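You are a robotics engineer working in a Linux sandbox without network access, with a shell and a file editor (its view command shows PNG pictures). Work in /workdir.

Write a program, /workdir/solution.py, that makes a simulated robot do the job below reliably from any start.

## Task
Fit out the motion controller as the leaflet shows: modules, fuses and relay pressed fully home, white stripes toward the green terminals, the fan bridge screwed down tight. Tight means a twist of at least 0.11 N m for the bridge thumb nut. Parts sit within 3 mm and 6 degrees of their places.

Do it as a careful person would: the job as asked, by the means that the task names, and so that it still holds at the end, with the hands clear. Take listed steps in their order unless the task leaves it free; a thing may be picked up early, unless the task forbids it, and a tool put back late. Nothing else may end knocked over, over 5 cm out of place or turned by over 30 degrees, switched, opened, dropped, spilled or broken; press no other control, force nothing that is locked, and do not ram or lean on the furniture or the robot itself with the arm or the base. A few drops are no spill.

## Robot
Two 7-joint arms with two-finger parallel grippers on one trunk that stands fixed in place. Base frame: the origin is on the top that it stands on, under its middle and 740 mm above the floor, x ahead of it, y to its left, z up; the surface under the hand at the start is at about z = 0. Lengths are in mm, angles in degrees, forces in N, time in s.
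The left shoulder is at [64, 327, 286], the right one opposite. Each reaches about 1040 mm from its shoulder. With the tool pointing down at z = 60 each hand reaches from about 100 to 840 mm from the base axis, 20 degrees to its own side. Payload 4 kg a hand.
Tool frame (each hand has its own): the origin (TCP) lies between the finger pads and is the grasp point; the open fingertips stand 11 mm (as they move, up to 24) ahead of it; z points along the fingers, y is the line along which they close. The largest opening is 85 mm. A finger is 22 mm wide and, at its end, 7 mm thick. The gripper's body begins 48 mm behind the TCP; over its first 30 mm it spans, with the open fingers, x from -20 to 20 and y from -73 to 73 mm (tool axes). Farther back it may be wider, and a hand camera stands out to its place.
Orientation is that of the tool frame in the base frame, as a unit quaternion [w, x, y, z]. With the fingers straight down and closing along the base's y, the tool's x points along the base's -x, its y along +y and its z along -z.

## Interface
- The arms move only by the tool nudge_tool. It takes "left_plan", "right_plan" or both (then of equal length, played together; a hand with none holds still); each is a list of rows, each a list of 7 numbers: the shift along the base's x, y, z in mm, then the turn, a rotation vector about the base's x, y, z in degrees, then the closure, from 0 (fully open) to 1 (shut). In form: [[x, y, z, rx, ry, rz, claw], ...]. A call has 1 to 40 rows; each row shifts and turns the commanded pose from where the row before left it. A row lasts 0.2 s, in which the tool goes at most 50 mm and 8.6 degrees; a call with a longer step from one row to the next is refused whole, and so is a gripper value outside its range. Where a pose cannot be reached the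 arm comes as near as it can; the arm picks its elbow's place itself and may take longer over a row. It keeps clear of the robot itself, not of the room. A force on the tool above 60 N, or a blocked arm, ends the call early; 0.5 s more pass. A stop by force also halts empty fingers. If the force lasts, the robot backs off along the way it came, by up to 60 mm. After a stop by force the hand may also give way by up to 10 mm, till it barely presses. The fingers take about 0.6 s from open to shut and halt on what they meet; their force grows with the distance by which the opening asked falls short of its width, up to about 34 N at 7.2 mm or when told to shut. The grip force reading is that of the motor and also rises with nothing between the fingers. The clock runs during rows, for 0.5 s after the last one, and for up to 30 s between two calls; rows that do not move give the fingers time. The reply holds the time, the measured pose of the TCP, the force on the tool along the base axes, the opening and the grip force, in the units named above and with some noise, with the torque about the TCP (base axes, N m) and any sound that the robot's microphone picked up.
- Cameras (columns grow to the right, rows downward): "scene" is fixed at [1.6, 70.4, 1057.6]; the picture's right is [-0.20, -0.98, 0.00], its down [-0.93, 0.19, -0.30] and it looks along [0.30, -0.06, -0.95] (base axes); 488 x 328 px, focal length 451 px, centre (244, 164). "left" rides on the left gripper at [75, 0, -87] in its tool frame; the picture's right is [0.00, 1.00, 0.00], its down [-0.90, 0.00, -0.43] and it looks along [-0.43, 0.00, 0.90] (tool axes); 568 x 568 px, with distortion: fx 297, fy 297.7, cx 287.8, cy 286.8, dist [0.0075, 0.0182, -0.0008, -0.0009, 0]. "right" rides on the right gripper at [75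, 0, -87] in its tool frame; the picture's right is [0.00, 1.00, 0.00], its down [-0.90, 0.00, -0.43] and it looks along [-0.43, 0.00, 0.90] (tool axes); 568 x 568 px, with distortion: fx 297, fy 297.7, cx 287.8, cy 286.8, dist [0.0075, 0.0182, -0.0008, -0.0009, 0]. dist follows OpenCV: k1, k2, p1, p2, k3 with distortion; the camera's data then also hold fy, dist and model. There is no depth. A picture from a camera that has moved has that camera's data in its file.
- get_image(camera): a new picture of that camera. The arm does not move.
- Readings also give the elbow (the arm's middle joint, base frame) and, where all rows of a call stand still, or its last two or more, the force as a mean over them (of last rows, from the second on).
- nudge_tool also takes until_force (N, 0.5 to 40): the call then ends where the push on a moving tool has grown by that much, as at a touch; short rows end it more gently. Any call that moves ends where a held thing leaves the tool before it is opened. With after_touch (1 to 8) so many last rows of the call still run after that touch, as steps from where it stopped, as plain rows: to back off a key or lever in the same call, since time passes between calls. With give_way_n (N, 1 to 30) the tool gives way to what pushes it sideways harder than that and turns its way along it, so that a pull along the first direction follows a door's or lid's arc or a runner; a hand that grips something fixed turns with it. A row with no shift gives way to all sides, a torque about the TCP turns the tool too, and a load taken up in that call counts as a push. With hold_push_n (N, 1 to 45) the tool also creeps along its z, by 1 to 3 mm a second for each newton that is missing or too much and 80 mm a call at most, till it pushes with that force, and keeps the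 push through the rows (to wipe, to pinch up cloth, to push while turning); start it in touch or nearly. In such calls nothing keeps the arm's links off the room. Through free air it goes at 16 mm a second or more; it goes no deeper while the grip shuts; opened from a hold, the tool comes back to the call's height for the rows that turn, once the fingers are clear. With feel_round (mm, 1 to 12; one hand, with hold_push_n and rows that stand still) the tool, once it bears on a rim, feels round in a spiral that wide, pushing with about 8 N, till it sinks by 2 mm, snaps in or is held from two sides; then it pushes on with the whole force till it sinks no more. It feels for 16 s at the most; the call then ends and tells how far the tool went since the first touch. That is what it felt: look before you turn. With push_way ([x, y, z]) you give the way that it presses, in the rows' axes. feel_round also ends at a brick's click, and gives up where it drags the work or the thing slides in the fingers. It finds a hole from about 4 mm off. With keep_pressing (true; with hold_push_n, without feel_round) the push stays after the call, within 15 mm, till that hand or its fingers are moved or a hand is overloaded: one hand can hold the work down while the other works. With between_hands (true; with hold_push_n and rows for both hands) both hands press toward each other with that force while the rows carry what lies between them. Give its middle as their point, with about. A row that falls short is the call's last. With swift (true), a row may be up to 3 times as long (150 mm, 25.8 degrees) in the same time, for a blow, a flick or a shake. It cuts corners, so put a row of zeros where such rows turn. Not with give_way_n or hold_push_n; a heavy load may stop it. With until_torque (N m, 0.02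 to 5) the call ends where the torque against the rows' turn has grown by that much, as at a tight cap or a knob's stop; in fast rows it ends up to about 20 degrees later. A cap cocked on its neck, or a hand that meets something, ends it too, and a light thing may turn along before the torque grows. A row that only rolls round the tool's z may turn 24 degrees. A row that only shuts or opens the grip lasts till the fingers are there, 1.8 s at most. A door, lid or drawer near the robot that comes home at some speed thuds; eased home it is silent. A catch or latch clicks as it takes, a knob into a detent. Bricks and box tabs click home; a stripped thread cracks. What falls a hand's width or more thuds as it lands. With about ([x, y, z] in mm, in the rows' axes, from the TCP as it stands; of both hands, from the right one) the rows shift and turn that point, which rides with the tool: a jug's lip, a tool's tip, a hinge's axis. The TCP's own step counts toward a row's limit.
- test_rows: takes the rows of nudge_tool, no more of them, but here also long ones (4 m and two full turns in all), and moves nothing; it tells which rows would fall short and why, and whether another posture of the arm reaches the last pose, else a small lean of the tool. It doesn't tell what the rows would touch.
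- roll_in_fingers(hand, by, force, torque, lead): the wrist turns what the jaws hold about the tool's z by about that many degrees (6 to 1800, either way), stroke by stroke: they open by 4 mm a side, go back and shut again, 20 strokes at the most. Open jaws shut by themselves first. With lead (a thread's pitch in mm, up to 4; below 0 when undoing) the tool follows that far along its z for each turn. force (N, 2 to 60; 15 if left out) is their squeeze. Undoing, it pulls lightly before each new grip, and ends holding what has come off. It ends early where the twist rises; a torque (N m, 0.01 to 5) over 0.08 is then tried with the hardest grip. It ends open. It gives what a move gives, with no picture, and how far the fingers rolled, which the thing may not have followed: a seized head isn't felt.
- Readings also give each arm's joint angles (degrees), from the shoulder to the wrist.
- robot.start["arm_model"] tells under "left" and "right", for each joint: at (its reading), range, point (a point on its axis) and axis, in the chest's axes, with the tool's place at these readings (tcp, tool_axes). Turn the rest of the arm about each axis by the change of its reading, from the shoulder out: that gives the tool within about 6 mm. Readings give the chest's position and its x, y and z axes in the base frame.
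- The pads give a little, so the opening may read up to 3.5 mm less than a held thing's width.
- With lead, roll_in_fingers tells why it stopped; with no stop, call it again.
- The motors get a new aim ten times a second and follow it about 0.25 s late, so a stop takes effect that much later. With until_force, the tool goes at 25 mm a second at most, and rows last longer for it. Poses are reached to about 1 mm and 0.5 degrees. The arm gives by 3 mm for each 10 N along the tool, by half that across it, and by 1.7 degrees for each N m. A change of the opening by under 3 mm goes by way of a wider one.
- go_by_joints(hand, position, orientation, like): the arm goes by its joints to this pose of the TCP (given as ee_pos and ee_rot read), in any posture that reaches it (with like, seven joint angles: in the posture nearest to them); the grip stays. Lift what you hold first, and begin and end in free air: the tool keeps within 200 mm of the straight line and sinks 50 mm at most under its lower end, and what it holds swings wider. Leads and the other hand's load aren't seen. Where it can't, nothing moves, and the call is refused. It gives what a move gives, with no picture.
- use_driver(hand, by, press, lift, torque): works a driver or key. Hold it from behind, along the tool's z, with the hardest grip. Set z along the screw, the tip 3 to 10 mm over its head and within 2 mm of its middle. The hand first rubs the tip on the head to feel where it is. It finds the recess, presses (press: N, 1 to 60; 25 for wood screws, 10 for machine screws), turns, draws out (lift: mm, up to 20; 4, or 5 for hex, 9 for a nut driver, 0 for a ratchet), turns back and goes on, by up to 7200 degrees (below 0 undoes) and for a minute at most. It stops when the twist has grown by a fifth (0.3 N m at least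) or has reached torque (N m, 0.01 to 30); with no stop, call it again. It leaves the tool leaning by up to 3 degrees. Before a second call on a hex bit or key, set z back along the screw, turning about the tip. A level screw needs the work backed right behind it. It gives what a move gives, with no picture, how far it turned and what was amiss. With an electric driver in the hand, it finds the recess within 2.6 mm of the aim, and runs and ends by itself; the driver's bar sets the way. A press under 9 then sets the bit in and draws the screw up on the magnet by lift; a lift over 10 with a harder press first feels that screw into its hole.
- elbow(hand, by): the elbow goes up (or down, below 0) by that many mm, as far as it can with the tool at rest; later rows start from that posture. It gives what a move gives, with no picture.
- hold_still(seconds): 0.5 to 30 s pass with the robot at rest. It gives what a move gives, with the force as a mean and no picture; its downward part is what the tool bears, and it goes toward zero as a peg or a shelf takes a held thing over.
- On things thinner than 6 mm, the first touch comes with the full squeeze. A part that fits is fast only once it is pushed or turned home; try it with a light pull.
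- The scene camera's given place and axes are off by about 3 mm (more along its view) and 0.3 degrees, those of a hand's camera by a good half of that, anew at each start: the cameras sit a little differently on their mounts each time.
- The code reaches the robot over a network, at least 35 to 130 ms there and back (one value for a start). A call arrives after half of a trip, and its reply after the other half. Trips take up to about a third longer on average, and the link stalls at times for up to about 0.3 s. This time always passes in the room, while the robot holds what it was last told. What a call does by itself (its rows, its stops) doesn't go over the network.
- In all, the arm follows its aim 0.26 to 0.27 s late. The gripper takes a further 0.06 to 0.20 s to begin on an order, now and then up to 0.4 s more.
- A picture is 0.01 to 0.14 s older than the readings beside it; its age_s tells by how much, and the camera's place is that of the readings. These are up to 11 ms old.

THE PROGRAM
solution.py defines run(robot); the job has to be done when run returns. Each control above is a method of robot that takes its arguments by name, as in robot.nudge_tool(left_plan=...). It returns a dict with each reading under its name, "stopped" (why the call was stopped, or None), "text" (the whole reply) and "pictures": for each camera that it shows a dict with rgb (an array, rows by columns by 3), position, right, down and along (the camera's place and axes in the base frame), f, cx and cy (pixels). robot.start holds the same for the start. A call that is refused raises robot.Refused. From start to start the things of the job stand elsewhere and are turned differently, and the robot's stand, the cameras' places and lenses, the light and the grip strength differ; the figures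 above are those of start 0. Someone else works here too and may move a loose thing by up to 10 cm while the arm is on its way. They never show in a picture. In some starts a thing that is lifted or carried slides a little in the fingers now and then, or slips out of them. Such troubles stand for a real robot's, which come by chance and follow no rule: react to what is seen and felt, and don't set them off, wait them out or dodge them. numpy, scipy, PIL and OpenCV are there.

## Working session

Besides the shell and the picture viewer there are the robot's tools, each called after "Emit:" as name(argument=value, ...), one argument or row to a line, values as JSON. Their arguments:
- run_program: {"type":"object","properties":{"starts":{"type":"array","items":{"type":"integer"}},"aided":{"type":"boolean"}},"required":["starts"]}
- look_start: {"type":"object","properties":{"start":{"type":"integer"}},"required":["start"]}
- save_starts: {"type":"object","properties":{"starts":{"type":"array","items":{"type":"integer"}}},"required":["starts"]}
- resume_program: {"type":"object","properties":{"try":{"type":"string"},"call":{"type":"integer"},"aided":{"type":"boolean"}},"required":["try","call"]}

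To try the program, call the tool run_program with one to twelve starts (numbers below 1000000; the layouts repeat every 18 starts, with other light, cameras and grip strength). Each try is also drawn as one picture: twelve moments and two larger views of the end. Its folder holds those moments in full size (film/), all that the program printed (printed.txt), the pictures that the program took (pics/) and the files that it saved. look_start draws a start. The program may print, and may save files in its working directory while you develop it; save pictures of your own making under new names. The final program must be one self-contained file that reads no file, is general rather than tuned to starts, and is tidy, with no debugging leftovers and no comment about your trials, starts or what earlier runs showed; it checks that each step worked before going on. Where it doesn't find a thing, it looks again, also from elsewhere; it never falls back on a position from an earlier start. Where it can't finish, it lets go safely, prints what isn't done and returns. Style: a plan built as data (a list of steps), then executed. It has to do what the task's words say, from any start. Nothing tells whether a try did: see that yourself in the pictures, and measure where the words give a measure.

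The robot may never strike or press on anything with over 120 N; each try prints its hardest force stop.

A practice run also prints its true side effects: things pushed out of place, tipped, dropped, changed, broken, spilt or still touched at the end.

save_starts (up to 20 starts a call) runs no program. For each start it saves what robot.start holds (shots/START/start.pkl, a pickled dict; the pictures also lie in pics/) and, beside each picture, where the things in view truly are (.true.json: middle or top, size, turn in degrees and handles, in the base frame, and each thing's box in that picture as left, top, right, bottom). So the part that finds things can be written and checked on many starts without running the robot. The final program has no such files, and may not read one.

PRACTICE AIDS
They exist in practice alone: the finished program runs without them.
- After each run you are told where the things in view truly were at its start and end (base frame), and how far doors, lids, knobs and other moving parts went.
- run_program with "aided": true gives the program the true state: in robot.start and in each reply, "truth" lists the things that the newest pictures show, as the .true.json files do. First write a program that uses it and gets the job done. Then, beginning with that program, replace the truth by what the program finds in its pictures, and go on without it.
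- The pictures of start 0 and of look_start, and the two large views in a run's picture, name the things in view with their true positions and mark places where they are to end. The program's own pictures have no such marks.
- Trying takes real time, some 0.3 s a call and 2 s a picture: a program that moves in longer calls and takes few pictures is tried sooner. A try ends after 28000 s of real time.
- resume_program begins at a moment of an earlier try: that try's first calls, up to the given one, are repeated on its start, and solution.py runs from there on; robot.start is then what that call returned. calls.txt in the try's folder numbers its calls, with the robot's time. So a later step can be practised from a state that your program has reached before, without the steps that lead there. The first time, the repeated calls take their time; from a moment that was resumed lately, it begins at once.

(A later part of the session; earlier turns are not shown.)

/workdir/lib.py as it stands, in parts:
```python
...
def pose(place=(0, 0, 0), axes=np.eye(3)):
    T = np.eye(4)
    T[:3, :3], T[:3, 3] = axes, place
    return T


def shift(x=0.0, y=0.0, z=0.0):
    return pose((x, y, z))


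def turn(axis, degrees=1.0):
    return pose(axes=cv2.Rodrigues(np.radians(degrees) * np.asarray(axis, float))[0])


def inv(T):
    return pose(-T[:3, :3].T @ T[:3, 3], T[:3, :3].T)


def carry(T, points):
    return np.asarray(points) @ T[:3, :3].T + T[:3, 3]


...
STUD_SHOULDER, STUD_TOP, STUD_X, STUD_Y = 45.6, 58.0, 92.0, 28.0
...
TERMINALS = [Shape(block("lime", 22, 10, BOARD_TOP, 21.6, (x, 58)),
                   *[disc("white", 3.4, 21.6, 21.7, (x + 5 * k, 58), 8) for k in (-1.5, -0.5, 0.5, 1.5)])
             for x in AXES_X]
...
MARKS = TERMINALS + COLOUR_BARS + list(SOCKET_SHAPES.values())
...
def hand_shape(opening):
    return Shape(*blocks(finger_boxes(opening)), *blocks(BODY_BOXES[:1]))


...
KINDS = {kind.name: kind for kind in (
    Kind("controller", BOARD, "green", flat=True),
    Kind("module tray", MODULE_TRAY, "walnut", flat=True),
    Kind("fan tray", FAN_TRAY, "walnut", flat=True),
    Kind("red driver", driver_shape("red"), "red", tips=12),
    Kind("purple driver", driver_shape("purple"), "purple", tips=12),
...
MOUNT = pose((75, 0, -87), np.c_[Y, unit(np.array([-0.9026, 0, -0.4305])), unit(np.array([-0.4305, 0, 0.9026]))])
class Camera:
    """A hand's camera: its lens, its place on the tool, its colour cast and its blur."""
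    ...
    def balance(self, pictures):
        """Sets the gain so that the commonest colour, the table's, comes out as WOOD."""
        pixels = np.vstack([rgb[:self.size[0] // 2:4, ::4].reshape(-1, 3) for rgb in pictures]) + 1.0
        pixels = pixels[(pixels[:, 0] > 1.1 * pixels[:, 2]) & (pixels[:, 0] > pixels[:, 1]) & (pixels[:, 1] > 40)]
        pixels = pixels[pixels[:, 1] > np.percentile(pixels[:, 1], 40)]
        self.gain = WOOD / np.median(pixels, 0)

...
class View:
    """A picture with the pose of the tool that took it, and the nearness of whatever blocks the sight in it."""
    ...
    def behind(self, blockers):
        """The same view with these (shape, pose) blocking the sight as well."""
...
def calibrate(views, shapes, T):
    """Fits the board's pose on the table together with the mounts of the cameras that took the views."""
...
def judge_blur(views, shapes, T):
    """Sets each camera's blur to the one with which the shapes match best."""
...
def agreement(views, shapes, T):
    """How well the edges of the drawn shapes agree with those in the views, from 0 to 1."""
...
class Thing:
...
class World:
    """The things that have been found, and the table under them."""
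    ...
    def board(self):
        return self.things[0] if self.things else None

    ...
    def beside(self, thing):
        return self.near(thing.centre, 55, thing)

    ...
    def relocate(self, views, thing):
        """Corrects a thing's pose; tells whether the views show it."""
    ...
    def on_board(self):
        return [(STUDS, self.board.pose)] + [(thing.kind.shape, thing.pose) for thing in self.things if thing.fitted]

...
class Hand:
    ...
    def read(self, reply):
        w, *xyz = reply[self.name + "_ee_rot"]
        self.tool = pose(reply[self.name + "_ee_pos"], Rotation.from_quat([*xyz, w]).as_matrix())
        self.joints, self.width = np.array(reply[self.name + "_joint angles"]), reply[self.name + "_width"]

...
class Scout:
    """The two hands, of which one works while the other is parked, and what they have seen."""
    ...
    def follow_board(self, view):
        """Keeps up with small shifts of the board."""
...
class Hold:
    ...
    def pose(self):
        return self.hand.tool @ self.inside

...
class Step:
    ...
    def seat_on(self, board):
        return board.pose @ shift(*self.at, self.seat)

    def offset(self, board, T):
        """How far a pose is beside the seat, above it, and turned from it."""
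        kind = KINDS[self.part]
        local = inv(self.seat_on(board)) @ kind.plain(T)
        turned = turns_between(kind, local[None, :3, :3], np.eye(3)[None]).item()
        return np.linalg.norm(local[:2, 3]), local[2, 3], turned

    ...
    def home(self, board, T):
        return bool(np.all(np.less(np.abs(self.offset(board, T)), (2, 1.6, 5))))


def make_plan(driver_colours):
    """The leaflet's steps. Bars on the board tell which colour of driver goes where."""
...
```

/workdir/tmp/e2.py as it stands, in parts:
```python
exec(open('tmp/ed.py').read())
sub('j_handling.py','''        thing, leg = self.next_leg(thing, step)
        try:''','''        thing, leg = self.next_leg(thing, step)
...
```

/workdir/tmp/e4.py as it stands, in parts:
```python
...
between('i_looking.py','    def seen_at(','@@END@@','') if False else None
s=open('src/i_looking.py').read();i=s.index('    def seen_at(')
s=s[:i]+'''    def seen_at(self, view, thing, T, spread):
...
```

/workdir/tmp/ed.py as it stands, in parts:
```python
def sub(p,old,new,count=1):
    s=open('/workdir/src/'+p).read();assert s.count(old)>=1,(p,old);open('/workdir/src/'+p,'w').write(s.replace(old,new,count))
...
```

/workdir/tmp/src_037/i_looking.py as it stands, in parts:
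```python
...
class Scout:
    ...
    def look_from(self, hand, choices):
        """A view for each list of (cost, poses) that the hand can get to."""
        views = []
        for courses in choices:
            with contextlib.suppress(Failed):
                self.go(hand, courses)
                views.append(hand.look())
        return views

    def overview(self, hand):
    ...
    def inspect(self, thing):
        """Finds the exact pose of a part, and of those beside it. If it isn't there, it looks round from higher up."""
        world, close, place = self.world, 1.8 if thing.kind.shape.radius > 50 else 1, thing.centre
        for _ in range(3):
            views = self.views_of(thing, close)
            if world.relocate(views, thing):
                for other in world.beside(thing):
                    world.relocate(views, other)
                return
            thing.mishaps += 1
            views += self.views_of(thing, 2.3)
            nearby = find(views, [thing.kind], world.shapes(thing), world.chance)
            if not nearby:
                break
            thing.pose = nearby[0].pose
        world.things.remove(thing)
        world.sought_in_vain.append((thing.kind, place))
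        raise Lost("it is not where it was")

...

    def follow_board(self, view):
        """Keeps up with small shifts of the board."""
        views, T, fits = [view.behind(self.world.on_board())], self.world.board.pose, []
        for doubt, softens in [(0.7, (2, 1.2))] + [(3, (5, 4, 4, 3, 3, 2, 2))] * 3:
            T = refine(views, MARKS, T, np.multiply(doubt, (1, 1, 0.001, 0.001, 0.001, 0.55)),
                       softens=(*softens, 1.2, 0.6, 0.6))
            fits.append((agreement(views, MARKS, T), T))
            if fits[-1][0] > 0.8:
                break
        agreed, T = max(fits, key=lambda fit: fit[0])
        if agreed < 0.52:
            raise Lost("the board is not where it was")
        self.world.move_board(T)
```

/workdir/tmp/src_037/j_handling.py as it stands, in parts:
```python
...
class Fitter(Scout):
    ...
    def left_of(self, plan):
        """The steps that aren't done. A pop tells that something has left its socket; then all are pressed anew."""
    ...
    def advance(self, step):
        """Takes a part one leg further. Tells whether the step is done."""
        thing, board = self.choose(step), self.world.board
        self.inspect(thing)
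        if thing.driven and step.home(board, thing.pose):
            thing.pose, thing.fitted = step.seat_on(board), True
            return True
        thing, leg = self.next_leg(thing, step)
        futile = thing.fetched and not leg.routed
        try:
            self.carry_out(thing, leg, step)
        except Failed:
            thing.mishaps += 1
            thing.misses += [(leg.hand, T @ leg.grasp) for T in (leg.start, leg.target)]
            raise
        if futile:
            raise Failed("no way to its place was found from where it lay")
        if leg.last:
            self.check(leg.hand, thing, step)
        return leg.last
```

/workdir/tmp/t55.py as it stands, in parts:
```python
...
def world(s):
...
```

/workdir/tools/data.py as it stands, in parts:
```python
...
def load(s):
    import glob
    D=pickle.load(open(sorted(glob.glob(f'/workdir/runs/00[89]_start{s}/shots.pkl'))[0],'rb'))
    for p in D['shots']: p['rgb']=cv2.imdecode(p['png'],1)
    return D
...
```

```bash
cd /workdir && cmp solution.py lib.py && echo pure; cat > tmp/t36006.py <<'E'
import sys, json, glob, os, cv2, numpy as np
sys.path.insert(0,'/workdir')
from lib import *
np.set_printoptions(suppress=True, precision=2, linewidth=200)
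d='runs/038_start36006/pics/'
J=lambda n: json.load(open(d+n+'.json'))
cams={h:Camera(dict(J('000_'+h),rgb=np.zeros((568,568,3)))) for h in ('left','right')}
def view(n,w=85):
    j=J(n); h=n.split('_')[1]
    R=np.array([j['right'],j['down'],j['along']]).T; u,_,vt=np.linalg.svd(R)
    tool=pose(j['position'],u@vt)@inv(MOUNT)
    return View(cams[h],cv2.imread(d+n+'.png')[...,::-1].copy(),tool).behind([(hand_shape(w),tool)])
cams['left'].balance([view(f'{n:03d}_left').rgb for n in (6,10,15,19,24,30)])
cams['right'].balance([view(f'{n:03d}_right').rgb for n in (39,43,48,53,57,62)])
near=[view(f'{n:03d}_right') for n in (65,68,72,77)]+[view(f'{n:03d}_left') for n in (86,90,95,99)]
B=calibrate(near,MARKS,shift(255,-138,0)@turn(Z,-175)); judge_blur(near,TERMINALS[::2],B)
def show(tag,T,views): print(tag, T[:2,3], round(np.degrees(np.arctan2(T[1,0],T[0,0])),2), 'stud2', carry(T,np.array([STUD_X,STUD_Y,0.]))[:2], 'agree', round(agreement(views,MARKS,T),2))
show('start',B,near)
plan=make_plan(['red','purple','red','purple','purple'])
def scout(T,count):
    s=Scout.__new__(Scout); s.world=World(); s.world.things=[Thing(KINDS['controller'],T)]
    s.world.things+=[Thing(KINDS[st.part],st.seat_on(s.world.board),True,True) for st in plan[:count]]
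    return s
if __name__=='__main__':
    names=[os.path.basename(p)[:-4] for p in sorted(glob.glob(d+'*_[lr]*.png'),key=lambda p:int(os.path.basename(p).split('_')[0]))]
    s=scout(B,14)
    for n,w in (('795_right',22),('806_right',85),('873_left',22),('886_left',85),('890_left',85),('894_left',85),('898_left',85),('901_left',85),('914_left',85),('1068_left',85)):
        v=view(n,w)
        try: s.follow_board(v)
        except Failed as e: print(e)
        show(n,s.world.board.pose,[v.behind(s.world.on_board())])
E
python3 tmp/t36006.py
```

```text
pure
start [ 255.33 -138.09] -173.62 stud2 [ 167.01 -176.13] agree 0.89
795_right [ 255.48 -138.47] -173.57 stud2 [ 167.19 -176.6 ] agree 0.93
806_right [ 255.73 -139.39] -173.9 stud2 [ 167.22 -177.01] agree 0.87
873_left [ 254.95 -138.46] -173.58 stud2 [ 166.66 -176.57] agree 0.91
886_left [ 253.93 -138.34] -173.78 stud2 [ 165.5  -176.14] agree 0.63
890_left [ 253.57 -137.81] -174.32 stud2 [ 164.79 -174.77] agree 0.75
894_left [ 252.62 -137.82] -175.25 stud2 [ 163.25 -173.34] agree 0.79
898_left [ 253.45 -137.  ] -175.1 stud2 [ 164.17 -172.76] agree 0.91
901_left [ 253.   -136.84] -175.15 stud2 [ 163.7  -172.52] agree 0.89
914_left [ 253.78 -136.9 ] -175.33 stud2 [ 164.36 -172.3 ] agree 0.89
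1068_left [ 252.47 -136.96] -175.79 stud2 [ 162.78 -171.63] agree 0.77
```

```bash
cd /workdir && diff -r src tmp/src_037 && cp solution.py tmp/solution_037.py && cat tmp/ed.py && python3 - <<'E'
exec(open('tmp/ed.py').read())
p='src/i_looking.py'
s=open(p).read()
old='''                for other in world.beside(thing):
                    world.relocate(views, other)
                return
'''
new='''                for other in world.beside(thing):
                    world.relocate(views, other)
                if thing.driven:  # which may have shifted the board
                    self.follow_board(*[view.behind([(thing.kind.shape, thing.pose)]) for view in views])
                return
'''
assert s.count(old)==1; s=s.replace(old,new)
old='''    def follow_board(self, view):
        """Keeps up with small shifts of the board."""
        views, T, fits = [view.behind(self.world.on_board())], self.world.board.pose, []
'''
new='''    def follow_board(self, *views):
        """Keeps up with small shifts of the board."""
        views, T, fits = [view.behind(self.world.on_board()) for view in views], self.world.board.pose, []
'''
assert s.count(old)==1; s=s.replace(old,new)
open(p,'w').write(s)
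E
bash tools/build.sh; diff lib.py solution.py
cat > tmp/t36006b.py <<'E'
import sys,time; sys.path.insert(0,'tmp')
from t36006 import *
for tag,T in (('after check',shift(253.93,-138.34,B[2,3])@turn(Z,-173.78)),('before screwing',shift(254.95,-138.46,B[2,3])@turn(Z,-173.58))):
  for names in (('890_left','894_left','898_left'),('914_left','918_left','921_left'),('937_left','941_left','946_left')):
    s=scout(T,14); vs=[view(n) for n in names]
    nut=Thing(KINDS['thumb nut'],plan[14].seat_on(s.world.board),True); s.world.things.append(nut)
    s.world.table=type('T',(),dict(explain=lambda *a:None))()
    s.views_of=lambda *a: list(vs)
    t=time.time(); s.inspect(nut)
    show(tag,s.world.board.pose,[v.behind(s.world.on_board()) for v in vs])
    print('   nut',nut.centre,'off old',np.array(plan[14].offset(Thing(KINDS['controller'],T),nut.pose)),'off new',np.array(plan[14].offset(s.world.board,nut.pose)),'home',plan[14].home(s.world.board,nut.pose),round(time.time()-t,1))
E
python3 tmp/t36006b.py; grep -c "not seen to be home" runs/03[78]_*/printed.txt | grep -v ":0"; grep -h "stuck\|not seen" runs/03[78]_*/printed.txt | sort | uniq -c
```

```text
def sub(p,old,new,count=1):
    s=open('/workdir/src/'+p).read();assert s.count(old)>=1,(p,old);open('/workdir/src/'+p,'w').write(s.replace(old,new,count))
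def between(p,a,b,new):
    s=open('/workdir/src/'+p).read();i=s.index(a);j=s.index(b,i) if b else len(s);open('/workdir/src/'+p,'w').write(s[:i]+new+s[j:])
1916,1917d1915
<                 if thing.driven:  # which may have shifted the board
<                     self.follow_board(*[view.behind([(thing.kind.shape, thing.pose)]) for view in views])
1936c1934
<     def follow_board(self, *views):
---
>     def follow_board(self, view):
1938c1936
<         views, T, fits = [view.behind(self.world.on_board()) for view in views], self.world.board.pose, []
---
>         views, T, fits = [view.behind(self.world.on_board())], self.world.board.pose, []
start [ 255.33 -138.09] -173.62 stud2 [ 167.01 -176.13] agree 0.89
after check [ 253.37 -137.06] -175.1 stud2 [ 164.1  -172.81] agree 0.85
   nut [ 163.84 -172.85   53.85] off old [ 3.69 -0.36  0.  ] off new [ 0.26 -0.36  0.  ] home True 6.5
after check [ 253.51 -137.41] -175.25 stud2 [ 164.15 -172.93] agree 0.83
   nut [ 163.99 -172.58   54.31] off old [3.87 0.1  0.  ] off new [0.39 0.1  0.  ] home True 5.7
after check [ 252.78 -137.76] -175.3 stud2 [ 163.39 -173.21] agree 0.67
   nut [ 163.4  -172.41   53.68] off old [ 4.29 -0.53  0.  ] off new [ 0.8  -0.53  0.  ] home True 5.1
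before screwing [ 253.39 -137.05] -175.11 stud2 [ 164.11 -172.79] agree 0.85
   nut [ 163.89 -172.72   54.31] off old [4.74 0.1  0.  ] off new [0.24 0.1  0.  ] home True 6.2
before screwing [ 253.44 -137.43] -175.19 stud2 [ 164.1  -173.04] agree 0.83
   nut [ 163.98 -172.59   54.31] off old [4.8 0.1 0. ] off new [0.47 0.1  0.  ] home True 6.0
before screwing [ 252.73 -137.76] -175.25 stud2 [ 163.37 -173.28] agree 0.67
   nut [ 163.67 -172.23   54.31] off old [5.27 0.1  0.  ] off new [1.09 0.1  0.  ] home True 6.0
runs/037_start90/printed.txt:1
runs/037_start91/printed.txt:1
runs/037_start96/printed.txt:1
runs/037_start97/printed.txt:1
runs/037_start98/printed.txt:1
runs/037_start99/printed.txt:1
runs/038_start126016/printed.txt:1
runs/038_start36006/printed.txt:2
runs/038_start540004/printed.txt:1
runs/038_start72009/printed.txt:1
runs/038_start900010/printed.txt:1
      1 processor (processor socket): it is not seen to be home
      1 radio (radio socket): it is stuck
      1 relay (relay socket): it is not seen to be home
      7 spacer (first stud): it is not seen to be home
      2 spacer (second stud): it is not seen to be home
      1 thumb nut (second stud): it is not seen to be home
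      3 thumb nut (second stud): it is stuck
      2 yellow fuse (20 A socket): it is stuck in its holder, and the other hand can't get at the tray
```

```bash
cd /workdir && python3 - <<'E'
exec(open('tmp/ed.py').read())
sub('i_looking.py','''                if thing.driven:  # which may have shifted the board
                    self.follow_board(*[view.behind([(thing.kind.shape, thing.pose)]) for view in views])
                return
''','''                return views
''')
sub('i_looking.py','''        """Finds the exact pose of a part, and of those beside it. If it isn't there, it looks round from higher up."""''',
 '''        """Finds the exact pose of a part and of those beside it, looking round if it is gone. Returns the views."""''')
sub('j_handling.py','''        self.inspect(thing)
        if thing.driven and step.home(board, thing.pose):
''','''        views = self.inspect(thing)
        if thing.driven and not step.home(board, thing.pose):  # the board may have gone along with the part
            with contextlib.suppress(Lost):
                self.follow_board(*[view.behind([(thing.kind.shape, thing.pose)]) for view in views])
        if thing.driven and step.home(board, thing.pose):
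''')
E
bash tools/dev.sh; cp lib.py solution.py; diff tmp/solution_037.py solution.py; awk 'length>121' solution.py | head -3; python3 -m py_compile solution.py && echo ok
cat > tmp/t36006c.py <<'E'
import sys,time; sys.path.insert(0,'tmp')
from t36006 import *
T=shift(253.93,-138.34,B[2,3])@turn(Z,-173.78)
for names in (('890_left','894_left','898_left'),('914_left','918_left','921_left'),('937_left','941_left','946_left')):
    s=scout(T,14); s.__class__=Fitter; vs=[view(n) for n in names]
    nut=Thing(KINDS['thumb nut'],plan[14].seat_on(s.world.board),True); s.world.things.append(nut)
    s.world.table=type('T',(),dict(explain=lambda *a:None))(); s.hands=[]
    s.views_of=lambda *a: list(vs)
    print(s.advance(plan[14]), s.left_of(plan))
E
python3 tmp/t36006c.py; rm -rf tmp/src_039; cp -r src tmp/src_039
```

```text
1909c1909
<         """Finds the exact pose of a part, and of those beside it. If it isn't there, it looks round from higher up."""
---
>         """Finds the exact pose of a part and of those beside it, looking round if it is gone. Returns the views."""
1916c1916
<                 return
---
>                 return views
1934c1934
<     def follow_board(self, view):
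---
>     def follow_board(self, *views):
1936c1936
<         views, T, fits = [view.behind(self.world.on_board())], self.world.board.pose, []
---
>         views, T, fits = [view.behind(self.world.on_board()) for view in views], self.world.board.pose, []
2249c2249,2252
<         self.inspect(thing)
---
>         views = self.inspect(thing)
>         if thing.driven and not step.home(board, thing.pose):  # the board may have gone along with the part
>             with contextlib.suppress(Lost):
>                 self.follow_board(*[view.behind([(thing.kind.shape, thing.pose)]) for view in views])
ok
start [ 255.33 -138.09] -173.62 stud2 [ 167.01 -176.13] agree 0.89
True []
True []
True []
```

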